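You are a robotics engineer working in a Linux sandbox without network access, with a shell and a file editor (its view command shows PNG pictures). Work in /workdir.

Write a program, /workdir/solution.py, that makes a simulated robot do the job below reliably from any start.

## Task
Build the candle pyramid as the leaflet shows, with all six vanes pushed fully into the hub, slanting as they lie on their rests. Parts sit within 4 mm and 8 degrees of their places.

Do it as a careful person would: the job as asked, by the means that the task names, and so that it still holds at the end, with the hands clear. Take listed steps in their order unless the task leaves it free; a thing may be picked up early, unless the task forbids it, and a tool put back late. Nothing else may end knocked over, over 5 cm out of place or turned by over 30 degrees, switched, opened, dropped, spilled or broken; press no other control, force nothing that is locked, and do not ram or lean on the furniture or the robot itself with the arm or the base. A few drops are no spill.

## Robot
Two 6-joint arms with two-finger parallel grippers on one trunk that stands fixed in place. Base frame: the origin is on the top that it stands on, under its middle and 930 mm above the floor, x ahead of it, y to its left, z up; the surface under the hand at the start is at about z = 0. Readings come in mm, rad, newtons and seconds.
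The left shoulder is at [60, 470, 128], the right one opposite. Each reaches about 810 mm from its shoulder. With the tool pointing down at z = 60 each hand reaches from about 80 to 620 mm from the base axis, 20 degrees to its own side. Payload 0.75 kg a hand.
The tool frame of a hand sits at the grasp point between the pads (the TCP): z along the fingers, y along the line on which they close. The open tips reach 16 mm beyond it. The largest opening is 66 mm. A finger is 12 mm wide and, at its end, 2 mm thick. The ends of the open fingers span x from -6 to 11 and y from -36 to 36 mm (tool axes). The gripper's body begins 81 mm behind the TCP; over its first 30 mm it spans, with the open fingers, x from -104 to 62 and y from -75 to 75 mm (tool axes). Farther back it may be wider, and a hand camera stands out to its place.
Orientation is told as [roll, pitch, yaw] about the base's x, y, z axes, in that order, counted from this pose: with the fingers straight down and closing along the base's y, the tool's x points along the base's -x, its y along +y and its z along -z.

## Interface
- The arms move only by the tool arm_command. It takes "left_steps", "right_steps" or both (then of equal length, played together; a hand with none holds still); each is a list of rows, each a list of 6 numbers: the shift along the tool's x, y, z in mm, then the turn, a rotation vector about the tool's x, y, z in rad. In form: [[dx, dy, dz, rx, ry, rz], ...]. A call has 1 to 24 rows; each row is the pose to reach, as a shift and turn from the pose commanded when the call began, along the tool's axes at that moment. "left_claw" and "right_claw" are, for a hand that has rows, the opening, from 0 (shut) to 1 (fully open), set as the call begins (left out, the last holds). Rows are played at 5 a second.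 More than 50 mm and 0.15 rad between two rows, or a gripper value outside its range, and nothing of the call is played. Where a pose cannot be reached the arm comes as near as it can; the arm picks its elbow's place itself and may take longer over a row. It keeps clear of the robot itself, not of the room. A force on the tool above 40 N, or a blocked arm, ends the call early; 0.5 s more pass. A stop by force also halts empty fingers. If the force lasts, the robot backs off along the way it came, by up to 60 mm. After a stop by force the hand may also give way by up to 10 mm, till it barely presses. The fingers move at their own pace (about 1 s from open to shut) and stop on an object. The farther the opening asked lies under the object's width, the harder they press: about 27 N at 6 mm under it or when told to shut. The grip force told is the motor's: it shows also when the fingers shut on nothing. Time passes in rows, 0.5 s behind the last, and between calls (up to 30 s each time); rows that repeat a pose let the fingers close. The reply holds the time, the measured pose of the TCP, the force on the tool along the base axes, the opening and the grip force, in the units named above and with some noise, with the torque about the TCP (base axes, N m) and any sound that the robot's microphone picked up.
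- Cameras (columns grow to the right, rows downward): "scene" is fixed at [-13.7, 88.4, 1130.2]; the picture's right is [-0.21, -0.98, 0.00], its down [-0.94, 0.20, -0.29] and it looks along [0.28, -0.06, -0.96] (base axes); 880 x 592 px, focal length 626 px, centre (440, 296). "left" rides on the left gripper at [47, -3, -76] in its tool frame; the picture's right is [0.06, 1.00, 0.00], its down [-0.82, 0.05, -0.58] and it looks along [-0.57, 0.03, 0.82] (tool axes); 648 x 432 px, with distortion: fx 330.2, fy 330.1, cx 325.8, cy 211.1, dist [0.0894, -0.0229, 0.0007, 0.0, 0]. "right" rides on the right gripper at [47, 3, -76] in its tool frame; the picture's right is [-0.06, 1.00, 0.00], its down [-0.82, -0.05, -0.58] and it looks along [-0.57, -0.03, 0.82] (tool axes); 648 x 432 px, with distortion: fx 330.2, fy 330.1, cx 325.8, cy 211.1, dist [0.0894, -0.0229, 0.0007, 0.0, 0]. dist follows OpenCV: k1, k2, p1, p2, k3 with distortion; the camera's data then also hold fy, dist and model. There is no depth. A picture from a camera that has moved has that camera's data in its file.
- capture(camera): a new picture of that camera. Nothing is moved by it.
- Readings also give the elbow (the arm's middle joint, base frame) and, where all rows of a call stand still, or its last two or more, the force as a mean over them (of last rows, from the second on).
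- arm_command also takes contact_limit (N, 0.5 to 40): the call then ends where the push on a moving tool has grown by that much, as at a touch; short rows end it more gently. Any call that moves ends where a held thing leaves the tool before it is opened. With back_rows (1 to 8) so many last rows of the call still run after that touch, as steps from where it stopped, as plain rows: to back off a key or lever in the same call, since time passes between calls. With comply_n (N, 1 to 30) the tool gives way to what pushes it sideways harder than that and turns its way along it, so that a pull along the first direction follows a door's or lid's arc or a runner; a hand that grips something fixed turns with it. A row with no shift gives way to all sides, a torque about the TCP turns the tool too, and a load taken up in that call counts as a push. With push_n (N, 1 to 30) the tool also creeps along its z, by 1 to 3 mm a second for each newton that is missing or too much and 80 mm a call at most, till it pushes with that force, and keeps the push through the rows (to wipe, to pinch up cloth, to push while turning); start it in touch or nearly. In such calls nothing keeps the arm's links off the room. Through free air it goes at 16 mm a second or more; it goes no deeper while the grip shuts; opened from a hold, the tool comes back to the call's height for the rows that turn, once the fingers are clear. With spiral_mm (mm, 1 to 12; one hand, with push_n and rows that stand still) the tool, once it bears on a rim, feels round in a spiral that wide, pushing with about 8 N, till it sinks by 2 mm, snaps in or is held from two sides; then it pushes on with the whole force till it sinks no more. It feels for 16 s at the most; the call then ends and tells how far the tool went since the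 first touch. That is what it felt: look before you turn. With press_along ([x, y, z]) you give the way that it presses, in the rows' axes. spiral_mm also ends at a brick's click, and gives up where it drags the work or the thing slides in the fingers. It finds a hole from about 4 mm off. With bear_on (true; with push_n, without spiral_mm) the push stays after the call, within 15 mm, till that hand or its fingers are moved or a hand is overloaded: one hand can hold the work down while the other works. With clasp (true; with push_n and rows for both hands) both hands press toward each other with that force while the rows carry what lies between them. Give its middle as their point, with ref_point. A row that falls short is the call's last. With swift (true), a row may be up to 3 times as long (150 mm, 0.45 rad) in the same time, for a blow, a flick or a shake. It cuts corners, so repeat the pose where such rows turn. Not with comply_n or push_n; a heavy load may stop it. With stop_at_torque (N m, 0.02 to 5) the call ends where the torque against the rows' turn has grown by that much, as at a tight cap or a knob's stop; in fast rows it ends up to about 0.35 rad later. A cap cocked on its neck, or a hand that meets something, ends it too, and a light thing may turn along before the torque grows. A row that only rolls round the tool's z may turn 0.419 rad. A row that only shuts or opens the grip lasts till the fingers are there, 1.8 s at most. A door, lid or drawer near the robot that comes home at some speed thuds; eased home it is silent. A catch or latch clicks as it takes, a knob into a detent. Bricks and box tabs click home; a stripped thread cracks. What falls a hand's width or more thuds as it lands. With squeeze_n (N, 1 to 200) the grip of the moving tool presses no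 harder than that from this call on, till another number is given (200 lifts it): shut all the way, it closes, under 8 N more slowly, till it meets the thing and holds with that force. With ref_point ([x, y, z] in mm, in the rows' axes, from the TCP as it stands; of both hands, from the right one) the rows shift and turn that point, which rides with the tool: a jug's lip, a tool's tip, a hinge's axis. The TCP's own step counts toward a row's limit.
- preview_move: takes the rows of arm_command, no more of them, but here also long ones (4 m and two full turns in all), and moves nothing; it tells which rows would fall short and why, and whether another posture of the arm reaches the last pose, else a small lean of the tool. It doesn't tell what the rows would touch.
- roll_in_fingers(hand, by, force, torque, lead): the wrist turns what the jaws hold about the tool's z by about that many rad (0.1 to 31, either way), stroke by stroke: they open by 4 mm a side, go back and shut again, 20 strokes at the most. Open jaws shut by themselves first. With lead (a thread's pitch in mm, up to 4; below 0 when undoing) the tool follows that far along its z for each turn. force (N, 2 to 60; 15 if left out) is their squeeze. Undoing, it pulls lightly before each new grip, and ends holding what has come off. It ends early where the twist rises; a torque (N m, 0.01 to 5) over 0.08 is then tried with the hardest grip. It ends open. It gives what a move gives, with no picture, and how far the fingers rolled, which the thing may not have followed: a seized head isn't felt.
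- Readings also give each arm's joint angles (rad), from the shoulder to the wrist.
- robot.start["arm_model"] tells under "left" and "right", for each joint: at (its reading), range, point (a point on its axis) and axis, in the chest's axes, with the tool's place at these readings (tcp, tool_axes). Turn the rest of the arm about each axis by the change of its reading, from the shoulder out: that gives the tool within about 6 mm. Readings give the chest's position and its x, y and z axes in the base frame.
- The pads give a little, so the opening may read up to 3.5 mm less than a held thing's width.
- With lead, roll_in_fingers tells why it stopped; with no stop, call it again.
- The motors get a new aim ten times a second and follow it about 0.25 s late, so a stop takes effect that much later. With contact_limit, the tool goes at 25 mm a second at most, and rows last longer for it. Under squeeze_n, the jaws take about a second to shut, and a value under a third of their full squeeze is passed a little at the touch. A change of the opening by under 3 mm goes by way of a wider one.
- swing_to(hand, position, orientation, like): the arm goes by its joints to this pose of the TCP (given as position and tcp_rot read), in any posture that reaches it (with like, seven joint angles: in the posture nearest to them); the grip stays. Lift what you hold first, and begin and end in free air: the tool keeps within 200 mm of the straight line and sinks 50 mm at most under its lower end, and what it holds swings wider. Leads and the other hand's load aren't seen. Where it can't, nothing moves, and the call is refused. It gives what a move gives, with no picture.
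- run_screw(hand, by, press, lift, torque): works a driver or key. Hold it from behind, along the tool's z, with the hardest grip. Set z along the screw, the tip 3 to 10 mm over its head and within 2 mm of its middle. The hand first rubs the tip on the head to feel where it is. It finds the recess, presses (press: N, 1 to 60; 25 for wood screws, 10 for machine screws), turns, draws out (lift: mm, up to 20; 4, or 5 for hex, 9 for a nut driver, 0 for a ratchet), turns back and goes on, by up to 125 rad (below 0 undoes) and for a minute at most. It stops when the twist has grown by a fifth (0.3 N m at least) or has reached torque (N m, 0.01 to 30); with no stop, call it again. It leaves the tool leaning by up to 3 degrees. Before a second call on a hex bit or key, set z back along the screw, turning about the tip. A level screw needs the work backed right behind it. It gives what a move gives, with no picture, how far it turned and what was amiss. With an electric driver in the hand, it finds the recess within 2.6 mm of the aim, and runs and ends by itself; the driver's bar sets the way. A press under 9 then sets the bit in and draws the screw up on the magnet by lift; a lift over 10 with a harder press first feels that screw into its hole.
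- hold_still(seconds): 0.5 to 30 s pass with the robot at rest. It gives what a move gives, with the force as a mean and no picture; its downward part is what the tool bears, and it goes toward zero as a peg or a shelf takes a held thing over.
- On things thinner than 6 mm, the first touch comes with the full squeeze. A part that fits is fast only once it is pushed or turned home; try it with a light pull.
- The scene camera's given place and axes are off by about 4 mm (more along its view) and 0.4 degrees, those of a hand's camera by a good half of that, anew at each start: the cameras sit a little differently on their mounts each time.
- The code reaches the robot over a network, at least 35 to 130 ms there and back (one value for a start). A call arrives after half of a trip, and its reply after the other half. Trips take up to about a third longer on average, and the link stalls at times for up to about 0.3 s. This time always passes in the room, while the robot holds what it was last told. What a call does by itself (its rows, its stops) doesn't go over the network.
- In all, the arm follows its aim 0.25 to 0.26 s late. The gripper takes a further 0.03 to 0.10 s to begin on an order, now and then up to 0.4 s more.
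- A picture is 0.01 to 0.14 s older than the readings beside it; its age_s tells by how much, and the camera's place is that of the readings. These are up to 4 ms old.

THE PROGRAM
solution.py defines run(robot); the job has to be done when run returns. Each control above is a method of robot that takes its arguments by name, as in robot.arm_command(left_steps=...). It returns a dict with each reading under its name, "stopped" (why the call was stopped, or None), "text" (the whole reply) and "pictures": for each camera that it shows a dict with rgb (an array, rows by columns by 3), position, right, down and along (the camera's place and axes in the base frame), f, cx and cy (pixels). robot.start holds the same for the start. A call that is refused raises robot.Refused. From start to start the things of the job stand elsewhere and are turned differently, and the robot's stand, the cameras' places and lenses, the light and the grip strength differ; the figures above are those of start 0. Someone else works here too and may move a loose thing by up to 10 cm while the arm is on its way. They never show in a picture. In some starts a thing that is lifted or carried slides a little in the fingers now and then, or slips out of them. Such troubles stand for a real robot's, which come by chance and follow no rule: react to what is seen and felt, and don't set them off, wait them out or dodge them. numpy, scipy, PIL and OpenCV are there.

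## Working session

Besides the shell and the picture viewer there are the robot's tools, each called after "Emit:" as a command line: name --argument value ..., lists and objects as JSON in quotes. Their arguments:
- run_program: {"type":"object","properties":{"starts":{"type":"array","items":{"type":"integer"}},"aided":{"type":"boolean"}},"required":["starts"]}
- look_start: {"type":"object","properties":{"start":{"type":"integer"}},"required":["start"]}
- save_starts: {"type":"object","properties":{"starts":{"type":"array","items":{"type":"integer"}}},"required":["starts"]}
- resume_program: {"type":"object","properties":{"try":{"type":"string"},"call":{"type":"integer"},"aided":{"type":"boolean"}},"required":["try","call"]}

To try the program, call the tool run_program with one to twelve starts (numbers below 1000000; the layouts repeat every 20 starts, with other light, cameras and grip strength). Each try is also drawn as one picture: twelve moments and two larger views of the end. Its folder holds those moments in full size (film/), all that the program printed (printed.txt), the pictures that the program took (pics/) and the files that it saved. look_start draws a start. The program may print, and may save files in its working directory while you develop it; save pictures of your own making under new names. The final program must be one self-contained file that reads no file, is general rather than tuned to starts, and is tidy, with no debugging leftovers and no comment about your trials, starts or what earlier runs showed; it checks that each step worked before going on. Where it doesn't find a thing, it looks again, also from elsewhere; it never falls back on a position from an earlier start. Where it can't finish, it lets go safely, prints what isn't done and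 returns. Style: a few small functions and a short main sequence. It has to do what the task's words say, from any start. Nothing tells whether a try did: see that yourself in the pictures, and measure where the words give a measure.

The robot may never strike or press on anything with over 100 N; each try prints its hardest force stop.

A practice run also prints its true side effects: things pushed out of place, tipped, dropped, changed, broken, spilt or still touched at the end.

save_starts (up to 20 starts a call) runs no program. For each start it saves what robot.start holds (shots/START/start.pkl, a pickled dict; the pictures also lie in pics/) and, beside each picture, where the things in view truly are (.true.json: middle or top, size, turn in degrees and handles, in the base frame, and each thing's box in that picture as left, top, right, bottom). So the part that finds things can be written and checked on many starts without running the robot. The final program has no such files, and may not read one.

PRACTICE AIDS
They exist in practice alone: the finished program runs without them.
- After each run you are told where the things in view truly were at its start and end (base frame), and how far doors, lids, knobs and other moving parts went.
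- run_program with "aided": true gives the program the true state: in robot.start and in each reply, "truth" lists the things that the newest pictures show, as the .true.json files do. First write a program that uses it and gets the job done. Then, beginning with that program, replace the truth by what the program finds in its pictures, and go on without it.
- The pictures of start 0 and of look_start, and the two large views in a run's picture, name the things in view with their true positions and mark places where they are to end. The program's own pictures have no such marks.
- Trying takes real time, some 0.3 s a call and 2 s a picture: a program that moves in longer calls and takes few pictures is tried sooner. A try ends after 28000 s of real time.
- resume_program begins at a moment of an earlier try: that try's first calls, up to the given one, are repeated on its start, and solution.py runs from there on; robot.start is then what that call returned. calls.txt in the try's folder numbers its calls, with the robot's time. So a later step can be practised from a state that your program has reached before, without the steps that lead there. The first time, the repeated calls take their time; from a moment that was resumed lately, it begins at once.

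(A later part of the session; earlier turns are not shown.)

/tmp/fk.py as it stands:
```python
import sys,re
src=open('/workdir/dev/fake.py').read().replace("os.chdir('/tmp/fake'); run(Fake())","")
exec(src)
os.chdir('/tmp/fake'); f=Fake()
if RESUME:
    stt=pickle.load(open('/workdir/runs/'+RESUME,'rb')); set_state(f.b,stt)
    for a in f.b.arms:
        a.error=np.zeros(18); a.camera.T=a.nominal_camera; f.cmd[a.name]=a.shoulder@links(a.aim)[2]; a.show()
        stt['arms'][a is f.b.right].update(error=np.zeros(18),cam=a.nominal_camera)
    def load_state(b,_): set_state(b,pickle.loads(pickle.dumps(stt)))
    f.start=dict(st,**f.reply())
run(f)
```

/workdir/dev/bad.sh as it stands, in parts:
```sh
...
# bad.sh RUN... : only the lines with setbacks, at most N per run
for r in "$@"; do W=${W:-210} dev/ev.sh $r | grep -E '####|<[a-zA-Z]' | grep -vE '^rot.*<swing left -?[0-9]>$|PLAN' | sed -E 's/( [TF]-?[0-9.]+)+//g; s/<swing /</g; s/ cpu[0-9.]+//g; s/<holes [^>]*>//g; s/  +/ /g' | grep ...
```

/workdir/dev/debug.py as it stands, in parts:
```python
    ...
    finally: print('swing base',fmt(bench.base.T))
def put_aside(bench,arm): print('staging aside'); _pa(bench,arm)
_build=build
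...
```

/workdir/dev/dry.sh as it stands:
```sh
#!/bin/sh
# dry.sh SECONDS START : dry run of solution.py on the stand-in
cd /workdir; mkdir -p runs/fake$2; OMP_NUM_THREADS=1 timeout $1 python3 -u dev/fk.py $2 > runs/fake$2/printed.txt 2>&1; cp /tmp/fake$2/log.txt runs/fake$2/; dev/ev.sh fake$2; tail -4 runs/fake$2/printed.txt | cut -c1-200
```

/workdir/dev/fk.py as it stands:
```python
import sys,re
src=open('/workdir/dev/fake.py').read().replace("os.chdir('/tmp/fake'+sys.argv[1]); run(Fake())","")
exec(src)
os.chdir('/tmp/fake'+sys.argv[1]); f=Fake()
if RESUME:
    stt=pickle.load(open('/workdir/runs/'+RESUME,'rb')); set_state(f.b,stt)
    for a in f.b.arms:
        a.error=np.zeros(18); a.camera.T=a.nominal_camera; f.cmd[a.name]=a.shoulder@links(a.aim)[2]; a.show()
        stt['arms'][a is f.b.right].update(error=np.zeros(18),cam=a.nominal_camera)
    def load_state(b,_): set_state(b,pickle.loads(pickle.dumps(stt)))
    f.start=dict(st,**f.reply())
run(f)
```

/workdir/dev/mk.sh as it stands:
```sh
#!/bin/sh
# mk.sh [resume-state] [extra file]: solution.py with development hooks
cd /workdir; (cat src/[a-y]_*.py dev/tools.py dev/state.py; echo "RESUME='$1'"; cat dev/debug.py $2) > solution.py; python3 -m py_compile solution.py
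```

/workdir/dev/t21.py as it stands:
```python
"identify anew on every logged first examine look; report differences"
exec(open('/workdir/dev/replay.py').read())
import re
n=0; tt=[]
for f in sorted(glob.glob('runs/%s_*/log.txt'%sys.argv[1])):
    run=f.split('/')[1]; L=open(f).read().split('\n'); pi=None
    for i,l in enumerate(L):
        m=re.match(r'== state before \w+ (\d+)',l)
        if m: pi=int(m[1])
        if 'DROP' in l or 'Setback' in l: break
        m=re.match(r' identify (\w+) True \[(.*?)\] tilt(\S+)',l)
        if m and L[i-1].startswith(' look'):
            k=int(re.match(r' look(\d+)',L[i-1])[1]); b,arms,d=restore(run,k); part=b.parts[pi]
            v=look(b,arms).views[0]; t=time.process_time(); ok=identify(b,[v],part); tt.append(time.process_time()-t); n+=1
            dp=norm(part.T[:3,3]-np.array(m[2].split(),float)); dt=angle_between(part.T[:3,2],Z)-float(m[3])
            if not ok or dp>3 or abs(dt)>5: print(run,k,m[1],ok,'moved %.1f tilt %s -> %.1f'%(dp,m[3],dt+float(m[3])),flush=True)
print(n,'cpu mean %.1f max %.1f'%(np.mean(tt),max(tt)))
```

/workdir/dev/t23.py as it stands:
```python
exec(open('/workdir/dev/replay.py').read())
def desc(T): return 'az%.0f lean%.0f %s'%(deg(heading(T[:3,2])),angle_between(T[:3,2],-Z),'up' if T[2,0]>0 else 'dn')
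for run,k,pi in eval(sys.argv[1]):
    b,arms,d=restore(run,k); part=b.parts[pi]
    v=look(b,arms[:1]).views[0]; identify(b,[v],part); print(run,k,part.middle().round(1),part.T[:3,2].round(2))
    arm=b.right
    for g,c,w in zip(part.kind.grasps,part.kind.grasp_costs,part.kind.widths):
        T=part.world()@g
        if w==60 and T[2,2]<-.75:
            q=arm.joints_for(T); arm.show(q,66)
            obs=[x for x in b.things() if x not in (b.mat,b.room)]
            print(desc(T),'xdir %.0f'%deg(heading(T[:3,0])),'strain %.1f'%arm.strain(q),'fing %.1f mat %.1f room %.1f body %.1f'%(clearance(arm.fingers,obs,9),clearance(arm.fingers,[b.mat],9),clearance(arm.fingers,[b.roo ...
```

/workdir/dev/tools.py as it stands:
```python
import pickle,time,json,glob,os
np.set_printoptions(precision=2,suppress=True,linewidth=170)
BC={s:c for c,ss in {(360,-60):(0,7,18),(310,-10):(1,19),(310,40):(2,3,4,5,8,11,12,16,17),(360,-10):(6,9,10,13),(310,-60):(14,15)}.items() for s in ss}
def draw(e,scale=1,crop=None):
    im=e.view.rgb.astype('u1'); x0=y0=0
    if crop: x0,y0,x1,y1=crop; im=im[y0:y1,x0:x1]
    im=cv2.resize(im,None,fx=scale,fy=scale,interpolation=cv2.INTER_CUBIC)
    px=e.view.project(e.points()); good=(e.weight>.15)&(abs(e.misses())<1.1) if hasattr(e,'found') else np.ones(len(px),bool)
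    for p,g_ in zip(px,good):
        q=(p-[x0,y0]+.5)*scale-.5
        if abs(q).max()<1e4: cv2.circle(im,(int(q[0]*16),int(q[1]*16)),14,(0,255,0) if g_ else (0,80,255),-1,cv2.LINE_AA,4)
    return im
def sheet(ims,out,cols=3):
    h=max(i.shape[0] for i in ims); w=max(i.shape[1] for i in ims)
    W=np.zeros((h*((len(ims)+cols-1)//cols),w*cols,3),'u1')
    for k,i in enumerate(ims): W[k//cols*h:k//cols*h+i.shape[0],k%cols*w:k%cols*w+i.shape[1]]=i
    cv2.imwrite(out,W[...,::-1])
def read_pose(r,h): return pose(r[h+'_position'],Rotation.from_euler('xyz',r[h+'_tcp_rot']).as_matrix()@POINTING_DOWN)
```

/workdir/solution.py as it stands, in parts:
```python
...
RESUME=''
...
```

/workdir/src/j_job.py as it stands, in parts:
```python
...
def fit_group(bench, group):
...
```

```bash
cd /workdir; export OMP_NUM_THREADS=1; sed -i "s/^def put_aside(bench,arm): print('staging aside'); _pa(bench,arm)/def put_aside(bench,part): print('staging aside'); _pa(bench,part)\n_ca=clear_away\ndef clear_away(bench,part,gap):\n    r=_ca(bench,part,gap)\n    if r: print('swing cleared')\n    return r/" dev/debug.py; cat dev/x_early.py dev/state.py | cut -c1-250; ls runs/023_start120/S* runs/023_start135/S* runs/023_start123/S* | xargs -n1 basename | tr '\n' ' '; cat > dev/x_sing.py <<'E'
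def build(bench):
    fit_group(bench,bench.singers); fit_group(bench,bench.pillars) if RESUME.startswith('023_start123') else None
E
dev/mk.sh 023_start120/S0173.pkl dev/x_sing.py
```

```text
_mt=Insertion.move_to; PROV=[0]
def _move_to(self,short,pace=3.0):
    if PROV[0] and self.part.kind is VANE and self.bench.vanes.index(self.part)%2==0: short=max(short,6.0)
    _mt(self,short,pace)
Insertion.move_to=_move_to
_run2=run
def run(robot):
    PROV[0]=int(abs(robot.start['pictures']['scene']['position'][0])*10)%3==0
    if PROV[0]: print('swing PROVOKED')
    _run2(robot)
def get_state(bench):
    idx=lambda p: None if p is None else 'base' if p is bench.base else ('hand' if p in [a.hand for a in bench.arms] else bench.parts.index(p))
    return dict(base=bench.base.T,stand=bench.stand.T,scene=bench.scene_error,parts=[dict({k:v for k,v in p.__dict__.items() if k not in ('shape','kind','parent')},parent=idx(p.parent)) for p in bench.parts],
      arms=[dict({k:getattr(a,k) for k in 'error covariance nominal_camera aim adrift way q width'.split()},cam=a.camera.T,held=idx(a.held)) for a in bench.arms])
def set_state(bench,st):
    bench.base.T=st.get('base',pose()); bench.stand.T=st['stand']; bench.scene_error=st['scene']
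    for p,x in zip(bench.parts,st['parts']):
        p.__dict__.update(x); p.parent=bench.parts[x['parent']] if isinstance(x['parent'],int) else bench.base if x['parent']=='base' else None
    for a,d in zip(bench.arms,st['arms']):
        d=dict(d); a.camera.T=d.pop('cam'); h=d.pop('held'); a.adrift=d['aim'] is None; a.__dict__.update(d); a.show()
        if h is not None: a.held=bench.parts[h]; a.held.parent=a.hand
S0035.pkl S0050.pkl S0085.pkl S0117.pkl S0135.pkl S0173.pkl S0183.pkl S0188.pkl S0193.pkl S0198.pkl S0204.pkl S0209.pkl S0214.pkl S0219.pkl S0224.pkl S0230.pkl S0235.pkl S0240.pkl S0245.pkl S0251.pkl S0256.pkl S0261.pkl S0266.pkl S0271.pkl S0035.pkl S0050.pkl S0090.pkl S0122.pkl S0154.pkl S0199.pkl S0226.pkl S0253.pkl S0267.pkl S0296.pkl S0301.pkl S0306.pkl S0310.pkl S0337.pkl S0367.pkl S0376.pkl S0380.pkl S0385.pkl S0389.pkl S0406.pkl S0423.pkl S0425.pkl S0427.pkl S0429.pkl S0433.pkl S0463.pkl S0493.pkl S0523.pkl S0553.pkl S0583.pkl S0613.pkl S0643.pkl S0673.pkl S0035.pkl S0079.pkl S0114.pkl S0148.pkl S0190.pkl S0200.pkl S0205.pkl S0210.pkl S0215.pkl S0220.pkl S0225.pkl S0230.pkl S0235.pkl S0240.pkl S0245.pkl S0250.pkl S0255.pkl S0260.pkl S0265.pkl S0270.pkl S0275.pkl S0280.pkl S0285.pkl 
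```

Emit:
resume_program --try "023_start120" --call 173

```text
start 120: the program ran to its end; ended at 402 s after 64 calls; force stops 0; side effects: none; picture: runs/024_start120/film.png
truly, at the start (base frame, mm): green turntable middle [169.0, 142.0, 77.0], turned 110.0 degrees; carol singer middle [496.0, -117.0, 42.0], turned -167.0 degrees; carol singer middle [321.0, -465.0, 30.0], turned -101.0 degrees; carol singer middle [495.0, -404.0, 42.0], turned -89.0 degrees; turned pillar middle [270.0, 285.0, 81.0], turned -90.0 degrees; turned pillar middle [330.0, 285.0, 81.0], turned -90.0 degrees; turned pillar middle [390.0, 285.0, 81.0], turned -90.0 degrees; turned pillar middle [450.0, 285.0, 81.0], turned -90.0 degrees; roof cross middle [472.0, 155.0, 18.0], turned -45.0 degrees; vane hub middle [476.0, -463.0, 20.0], turned -11.0 degrees; pyramid vane middle [259.0, -245.0, 30.0], turned -91.0 degrees; pyramid vane middle [259.0, -377.0, 30.0], turned -91.0 degrees; pyramid vane middle [329.0, -245.0, 30.0], turned -91.0 degrees; pyramid vane middle [329.0, -377.0, 30.0], turned -91.0 degrees; pyramid vane middle [399.0, -245.0, 30.0], turned -91.0 degrees; pyramid vane middle [399.0, -377.0, 30.0], turned -91.0 degrees
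truly, at the end (base frame, mm): green turntable middle [360.0, -60.0, 103.0], turned -134.0 degrees; carol singer middle [333.0, -87.0, 69.0], turned -137.0 degrees; carol singer middle [349.0, -23.0, 69.0], turned 19.0 degrees; carol singer middle [396.0, -69.0, 69.0], turned -89.0 degrees; turned pillar middle [270.0, 285.0, 81.0], turned -90.0 degrees; turned pillar middle [330.0, 285.0, 81.0], turned -90.0 degrees; turned pillar middle [390.0, 285.0, 81.0], turned -90.0 degrees; turned pillar middle [450.0, 285.0, 81.0], turned -90.0 degrees; roof cross middle [472.0, 155.0, 18.0], turned -45.0 degrees; vane hub middle [476.0, -463.0, 20.0], turned -11.0 degrees; pyramid vane middle [259.0, -245.0, 30.0], turned -91.0 degrees; pyramid vane middle [259.0, -377.0, 30.0], turned -91.0 degrees; pyramid vane middle [478.0, -557.0, 5.0], turned -180.0 degrees; pyramid vane middle [329.0, -377.0, 30.0], turned -91.0 degrees; pyramid vane middle [399.0, -246.0, 30.0], turned -91.0 degrees; pyramid vane middle [399.0, -377.0, 30.0], turned -91.0 degrees
Not in place: 1 x hub, 4 x pillar, 1 x cross, 6 x vane
```

```bash
cd /workdir; W=400 dev/ev.sh 024_start120; grep -E 'grasp|identify|look' runs/024_start120/log.txt | cut -c1-170 | head -14
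```

```text
#### 024_start120

sin3 c173 t0: raz98/lean22/dn g6.8 <swing cleared> raz-87/lean25/up g18.3 > 3.6 0.4 T0.4 T0.3 T0.3 T0.3 <Not in place: 1 x hub, 4 x pillar, 1 x cross, 6 x >
 look1 c176 t0 l 0.3mm 0.03d r 0.2mm 0.03d marks 0.90/1237 base 0.93 cpu0.4
 look2 c180 t298 r 0.6mm 0.22d marks 0.81/568 base 0.90 cpu0.2
 look3 c183 t305 r 0.5mm 0.12d marks 0.87/422 base 0.94 cpu0.2
 identify singer True [  -7.7 -230.2   21.3] tilt86.9 yaw58.1 cpu0.3
 look4 c185 t307 r 1.3mm 0.33d marks 0.82/515 base 0.89 cpu0.3
 identify vane True [ -29.1 -129.3   28.7] tilt3.9 yaw-90.6 cpu0.8
 grasp vane right [ -29.1 -129.3   28.7] tilt3.9 yaw-90.6 az98 lean22 dn cost 1.3 cpu1.4
 look5 c187 t312 r 1.5mm 0.32d marks 0.86/1138 base 0.91 | vane 0.89/283 d1.2,3.6 [ -29.7 -130.    29.6] tilt0.5 yaw-90.8 cpu0.5
 look6 c194 t326 r 0.9mm 0.11d marks 0.34/13 base 0.00 | vane 0.66/94 d2.2,2.4 [ 175.3 -499.9   42.1] tilt2.6 yaw179.9 cpu0.2
 look7 c203 t339 r 1.1mm 0.13d marks 0.93/530 base 0.99 cpu0.2
 identify singer True [  -6.5 -229.7   22. ] tilt89.8 yaw5.3 cpu1.5
 grasp singer right [  -6.5 -229.7   22. ] tilt89.8 yaw5.3 az-87 lean25 up cost 4.1 cpu1.5
 look8 c205 t344 r 0.3mm 0.34d marks 0.90/1102 base 0.94 | singer 0.70/272 d0.1,0.2 [  -6.6 -229.7   22. ] tilt89.9 yaw1.9 cpu0.5
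 look9 c215 t368 l 1.7mm 0.33d r 1.5mm 0.35d marks 0.86/670 base 0.87 | singer 0.71/265 d1.0,0.3 [-14.5  37.2  78.4] tilt0.8 yaw-29.0 | turntable 0.95/658 d0.2,0.4 [-0.1 
```

```bash
cd /workdir; export OMP_NUM_THREADS=1; python3 dev/t23.py "[('023_start135',50,2)]" | awk '$6!="inf"' | head -12; dev/mk.sh 023_start135/S0190.pkl dev/x_sing.py
```

```text
023_start135 50 [ 223.1 -149.3   10.5] [ 0.03 -1.   -0.03]
az180 lean40 up xdir -177 strain inf fing 9.0 mat -5.5 room 0.5 body -64.4
az179 lean30 up xdir -177 strain inf fing 2.4 mat -5.8 room 1.4 body -70.0
az177 lean20 up xdir -177 strain inf fing 1.7 mat -0.9 room 2.6 body -69.4
az172 lean10 up xdir -178 strain 0.7 fing 2.9 mat 1.2 room 6.0 body -53.7
az96 lean2 up xdir -178 strain 0.0 fing 2.8 mat 1.2 room 6.8 body -29.2
az12 lean10 dn xdir -178 strain 0.0 fing 2.9 mat 0.9 room 5.9 body -2.9
az7 lean20 dn xdir -179 strain 0.0 fing 3.0 mat 0.5 room 5.0 body 24.3
az5 lean30 dn xdir -179 strain 0.2 fing 3.0 mat 0.1 room 4.4 body 18.4
az4 lean40 dn xdir -179 strain 0.7 fing 2.9 mat -0.6 room 3.8 body 8.9
az180 lean40 dn xdir 3 strain inf fing 9.0 mat -5.8 room -0.2 body -22.1
az179 lean30 dn xdir 3 strain inf fing 3.4 mat -5.8 room 1.1 body -20.0
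```

Emit:
resume_program --try "023_start135" --call 190

```text
start 135: the program ran to its end; ended at 428 s after 62 calls; force stops 0; side effects: none; picture: runs/025_start135/film.png
truly, at the start (base frame, mm): green turntable middle [131.0, 141.0, 79.0], turned -7.0 degrees; carol singer middle [496.0, -288.0, 22.0], turned -90.0 degrees; carol singer middle [168.0, -85.0, 42.0], turned 52.0 degrees; carol singer middle [116.0, -282.0, 30.0], turned 30.0 degrees; turned pillar middle [220.0, 285.0, 81.0], turned -90.0 degrees; turned pillar middle [280.0, 285.0, 81.0], turned -90.0 degrees; turned pillar middle [340.0, 285.0, 81.0], turned -90.0 degrees; turned pillar middle [400.0, 285.0, 81.0], turned -90.0 degrees; roof cross middle [422.0, 155.0, 18.0], turned -45.0 degrees; vane hub middle [266.0, -478.0, 20.0], turned -170.0 degrees; pyramid vane middle [209.0, -245.0, 30.0], turned -91.0 degrees; pyramid vane middle [209.0, -377.0, 30.0], turned -91.0 degrees; pyramid vane middle [279.0, -245.0, 30.0], turned -91.0 degrees; pyramid vane middle [279.0, -377.0, 30.0], turned -91.0 degrees; pyramid vane middle [349.0, -245.0, 30.0], turned -91.0 degrees; pyramid vane middle [349.0, -377.0, 30.0], turned -91.0 degrees
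truly, at the end (base frame, mm): green turntable middle [311.0, -60.0, 103.0], turned -10.0 degrees; carol singer middle [348.0, -67.0, 69.0], turned -144.0 degrees; carol singer middle [298.0, -24.0, 69.0], turned 84.0 degrees; carol singer middle [286.0, -89.0, 69.0], turned 81.0 degrees; turned pillar middle [220.0, 285.0, 81.0], turned -90.0 degrees; turned pillar middle [280.0, 285.0, 81.0], turned -90.0 degrees; turned pillar middle [340.0, 285.0, 81.0], turned -90.0 degrees; turned pillar middle [400.0, 285.0, 81.0], turned -90.0 degrees; roof cross middle [422.0, 155.0, 18.0], turned -45.0 degrees; vane hub middle [266.0, -478.0, 20.0], turned -170.0 degrees; pyramid vane middle [209.0, -245.0, 30.0], turned -91.0 degrees; pyramid vane middle [209.0, -377.0, 30.0], turned -91.0 degrees; pyramid vane middle [279.0, -245.0, 30.0], turned -91.0 degrees; pyramid vane middle [279.0, -377.0, 30.0], turned -91.0 degrees; pyramid vane middle [349.0, -245.0, 30.0], turned -91.0 degrees; pyramid vane middle [349.0, -377.0, 30.0], turned -91.0 degrees
Not in place: 1 x hub, 4 x pillar, 1 x cross, 6 x vane
```

```bash
cd /workdir; W=400 dev/ev.sh 025_start135; grep -E 'grasp|identify|staging' runs/025_start135/log.txt | cut -c1-170 | head -14; export OMP_NUM_THREADS=1; time python3 dev/t21.py 023 2>&1 | tail
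```

```text
#### 025_start135

sin2 c190 t0: lNONE <staging 18 cpu10.3> raz11/lean10/up g58.9 raz-26/lean29/up g18.4 > 4.6 0.4 T0.2 T0.1 T0.2 T0.2 <Not in place: 1 x hub, 4 x pillar, 1 x cross, 6 x >
 identify singer True [ 222.4 -125.3   11. ] tilt91.5 yaw95.9 cpu1.3
 grasp singer left [ 222.4 -125.3   11. ] tilt91.5 yaw95.9 None cost inf cpu2.8
 staging 18 cpu10.3
 grasp singer right [ 222.4 -125.3   11. ] tilt91.5 yaw95.9 az11 lean10 up cost 21.4 cpu6.3
 identify singer True [ 192.2 -330.4   21.6] tilt88.5 yaw127.2 cpu0.6
 grasp singer right [ 192.2 -330.4   21.6] tilt88.5 yaw127.2 az-26 lean29 up cost 2.3 cpu0.5
28 cpu mean 2.3 max 4.7
real	1m8.576s
user	1m5.981s
sys	0m2.369s
```

```bash
cd /workdir; for r in runs/019_* runs/021_* runs/023_*; do W=260 dev/ev.sh $(basename $r) | grep -E 'left the fingers|slid' | grep -v DROP | sed -E "s/( [TF]-?[0-9.]+)+//g; s/^/$(basename $r | sed 's/start//') /; s/stopped in row//; s/the held thing left the tool.*commande//" | cut -c1-190; done; grep -B8 -m1 'cross left' runs/023_start130/log.txt | cut -c1-200;  grep -B7 -m1 'turntable left' runs/023_start122/log.txt | cut -c1-200
```

```text
019_90 tur0 c35 t52: laz-170/lean10/dn g5.2 <the turntable left the fingers>
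021_102 cro9 c308 t439: laz21/lean30/dn g24.9 <the cross left the fingers> !321  1 (left hand): the held thing left the tool; the command
021_102 van10 c477 t691: raz43/lean44/dn <staging 16 cpu4.9> raz43/lean44/dn g7.3 raz-95/lean23/dn g7.1 <swing slid [ 2.  1. -2.] [31. -9. -3.]> > 9.9 1.4 -0.1
021_107 pil8 c283 t438: laz45/lean45/dn g18.4 <swing slid [ 1. -1.  0.] [-0. -1.  0.]> > 11.3! > 11.1 > 11.1! > 10.4 10.4 <swing slid [-0.  0. -0.] [0. 0. 0.]> > 10.1 10.0 > 10.6 9.9 > 30.2!
021_110 hub1 c491 t750: raz128/lean45/dn g11.2 !502  5 (right hand): the held thing left the tool; the comman <the hub left the fingers>
021_111 hub1 c369 t511: laz-44/lean8/dn g13.6 !384  5 (left hand): the held thing left the tool; the command <the hub left the fingers>
021_114 sin2 c240 t418: lNONE <staging 16 cpu8.0> raz-99/lean41/dn g18.7 raz80/lean38/up g18.7 <swing slid [ 0.  0. -0.] [ 0. -0. -0.]> > 3.4 1.2 1.1 0.7
021_114 pil5 c306 t541: laz45/lean45/dn g18.3 <swing slid [ -0.  -1. -13.] [ 0. -0. -0.]> > 10.0 4.7 0.2
021_118 sin4 c158 t230: laz-107/lean26/dn g18.7 <swing slid [ 0. -0. -0.] [ 0. -0. -0.]> > 8.7 8.3 > 8.7 8.6 > 8.4 4.8 0.4
021_118 pil8 c316 t452: laz15/lean25/dn g18.6 <swing slid [ 0. -0.  0.] [-0. -0. -0.]> > 9.8 4.4 0.4
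021_119 tur0 c35 t49: laz-161/lean10/dn g4.4 <the turntable left the fingers> !45  12 (left hand): the held thing left the tool; the command
021_119 sin4 c213 t361: raz135/lean35/dn g18.7 > 9.6! <swing slid [1. 1. 0.] [ 0. -0. -0.]> > 8.6 8.6 > 8.5 8.2 > 8.3 8.1 > 9.2 > 8.3 5.9 0.6
021_119 pil8 c384 t581: laz30/lean25/dn g18.4 <swing slid [ 0. -1.  1.] [-0.  0.  0.]> <swing slid [ 0.  0. -1.] [ 0. -0.  0.]> <the pillar was not seen in front of its hole>
023_122 tur0 c35 t55: laz-151/lean25/dn g4.9 !46  7 (left hand):  <the turntable left the fingers>
023_123 pil7 c389 t702: raz-68/lean31/up g17.0 !401  6 (right hand): the held thing left the tool; the comman <the pillar left the fingers>
023_126 pil8 c280 t424: laz15/lean25/dn g18.4 <swing slid [  2.   1. -15.] [ 1. -2.  0.]> > 3.6 -0.9
023_128 pil6 c314 t505: <swing slid [ -0.  -0. -13.] [-0.  0.  0.]> > 9.1 2.4 0.6
023_130 pil5 c227 t382: laz-165/lean35/dn g18.5 <swing slid [ 1. -0. -7.] [-0.  1. -0.]> > 9.4 9.1 > 9.4 9.3 > 9.4 9.4 > 4.0 0.2
023_130 cro9 c385 t608: laz45/lean25/dn g25.0 <the cross left the fingers> !393  1 (left hand): the held thing left the tool; the command
023_135 tur0 c35 t49: raz83/lean35/dn g4.8 <swing slid [  0.  -0. -26.] [-0.  1.  1.]> > 11.9 > 11.8 > 5.2 0.0
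023_139 cro9 c331 t520: laz-68/lean26/dn g25.2 <swing slid [-0. -0. 16.] [-27.   7.  -1.]> <no way to put the cross in as it is held>
 judged pillar True short 0.2 aside 0.0 turned 0.1
 look94 c385 t608 l 0.7mm 0.19d r 0.6mm 0.18d marks 0.90/874 base 0.95 | pillar 0.56/135 d0.1,0.2 [ 60.1 -58.6  21.2] tilt0.3 yaw89.9 | pillar 0.73/216 d0.3,0.1 [60.5 61.8 21.2] tilt0.1 yaw29.9 | pill
 judged pillar True short 0.2 aside 0.0 turned 0.3
 judged pillar True short 0.2 aside 0.0 turned 0.1
 judged pillar True short 0.1 aside 0.0 turned 0.3
 judged pillar True short 0.3 aside 0.0 turned 0.2
== state before cross 9 call 385 t608
 judged cross False short -130.0 aside 241.0 turned 0.1
 grasp cross left [112. 215.  12.] tilt0.0 yaw45.0 az45 lean25 dn cost 1.9 cpu1.3
 look8 c30 t45 r 1.5mm 0.39d marks 0.94/834 base 0.93 cpu0.2
 look9 c32 t49 r 2.1mm 0.16d marks 0.83/602 base 0.90 cpu0.2
 look10 c34 t52 r 0.8mm 0.06d marks 0.77/472 base 0.87 cpu0.2
== state before turntable 0 call 35 t55
 look11 c37 t60 l 0.9mm 0.22d marks 0.81/261 base 1.00 cpu0.1
 identify turntable True [-190.8  155.2    0.7] tilt0.5 yaw-31.5 cpu4.6
 judged turntable False short -23.6 aside 246.3 turned 1.6
 grasp turntable left [-190.7  155.2    0.8] tilt0.5 yaw-31.5 az-151 lean25 dn cost 0.8 cpu4.3
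```

```bash
cd /workdir; cp -r src bak/src_k; rm -rf runs/021_*/K*.pkl runs/019_*/K*.pkl.bak; df -h . | tail -1; dev/mk.sh; dev/dry.sh 420 2 | cut -c1-150 | tail -22
```

```text
/dev/vda        252G  9.5G   72G  12% /
pil7 c236 t274: laz75/lean35/dn g18.5 > 6.0 0.0 T0.1
pil8 c264 t310: laz15/lean25/dn g18.5 > 6.0 0.1 T0.0 T0.2 T0.1 T0.0 T-0.0
cro9 c295 t344: laz-45/lean15/dn g24.5 > 34.1 25.7 17.4 9.1 0.7 T0.1
hub1 c331 t377: raz-60/lean35/dn g13.9 > 10.8 3.9 -0.1 T-0.1
van10 c363 t414: raz90/lean20/dn g6.5 > 10.3 2.7 2.4 2.4 F2.5
pre10 c398 t448: F2.8 g0.0 T-0.1
rot10 c411 t462: T0.0 g0.0 T-0.2 <swing left 1>
van11 c424 t480: raz90/lean20/dn g6.5 > 10.2 2.0 1.9 1.9 T0.1 F2.1
pre11 c459 t515: T0.0 F2.2 g0.0 T0.1 T-0.1
rot11 c472 t529: T-0.3 T-0.4 g0.0 T0.1 T-0.6 <swing left 0>
van12 c485 t548: raz90/lean20/dn g6.5 > 10.1 2.1 1.8 1.7 T0.3 T-0.2 F2.3
pre12 c520 t583: T-0.1 T-0.3 F2.7 g0.0 T0.1 T-0.2 T-0.4
rot12 c533 t597: T0.2 T-0.1 T-0.3 g0.0 T0.0 T0.2 T-0.6 <swing left -1>
van13 c546 t616: raz90/lean20/dn g6.5 > 10.2 2.8 2.3 2.4 T0.5 T0.7 T-0.2 F2.6
pre13 c581 t651: T-0.4 T-0.1 T0.5 F2.9 g0.0 T-1.4 T0.0 T0.3 T-0.3
rot13 c594 t664: T0.1 T0.4 T0.1 T-0.2 g0.0 T-0.3 T0.1 T0.3 T-0.5 <swing left -0>
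van14 c607 t683: raz90/lean20/dn g6.5 > 10.0 3.4 3.2 3.1 T0.8 T0.7 T0.3 T-0.1 F3.4
pre14 c642 t718: T-0.5 T0.6 T0.3 T0.1 F4.0 g0.0 T-0.3 T0.7 T0.3 T-0.2 T-0.1
rot14 c655 t731: T0.5 T0.1 T0.2 T-0.3 T-0.1 g0.0 T0.7 T0.3 T-0.3 T-0.2 T-0.4 <swing left -0>
van15 c668 t750: raz90/lean15/dn g6.5 > 10.5 3.5 3.4 3.5 T-0.2 T1.3 T1.1 T0.2 T0.1 F3.4
pre15 c703 t785: T1.2 T0.3 T0.2 T0.2 T-0.3 F4.1 g0.0 T1.7 T0.4 T-0.0 T0.5 T-0.1 T0.3 T-0.1 T0.3 T-0.3 T-0.2 T-0.0 T0.1 <The pyramid is built.>
The pyramid is built.
```

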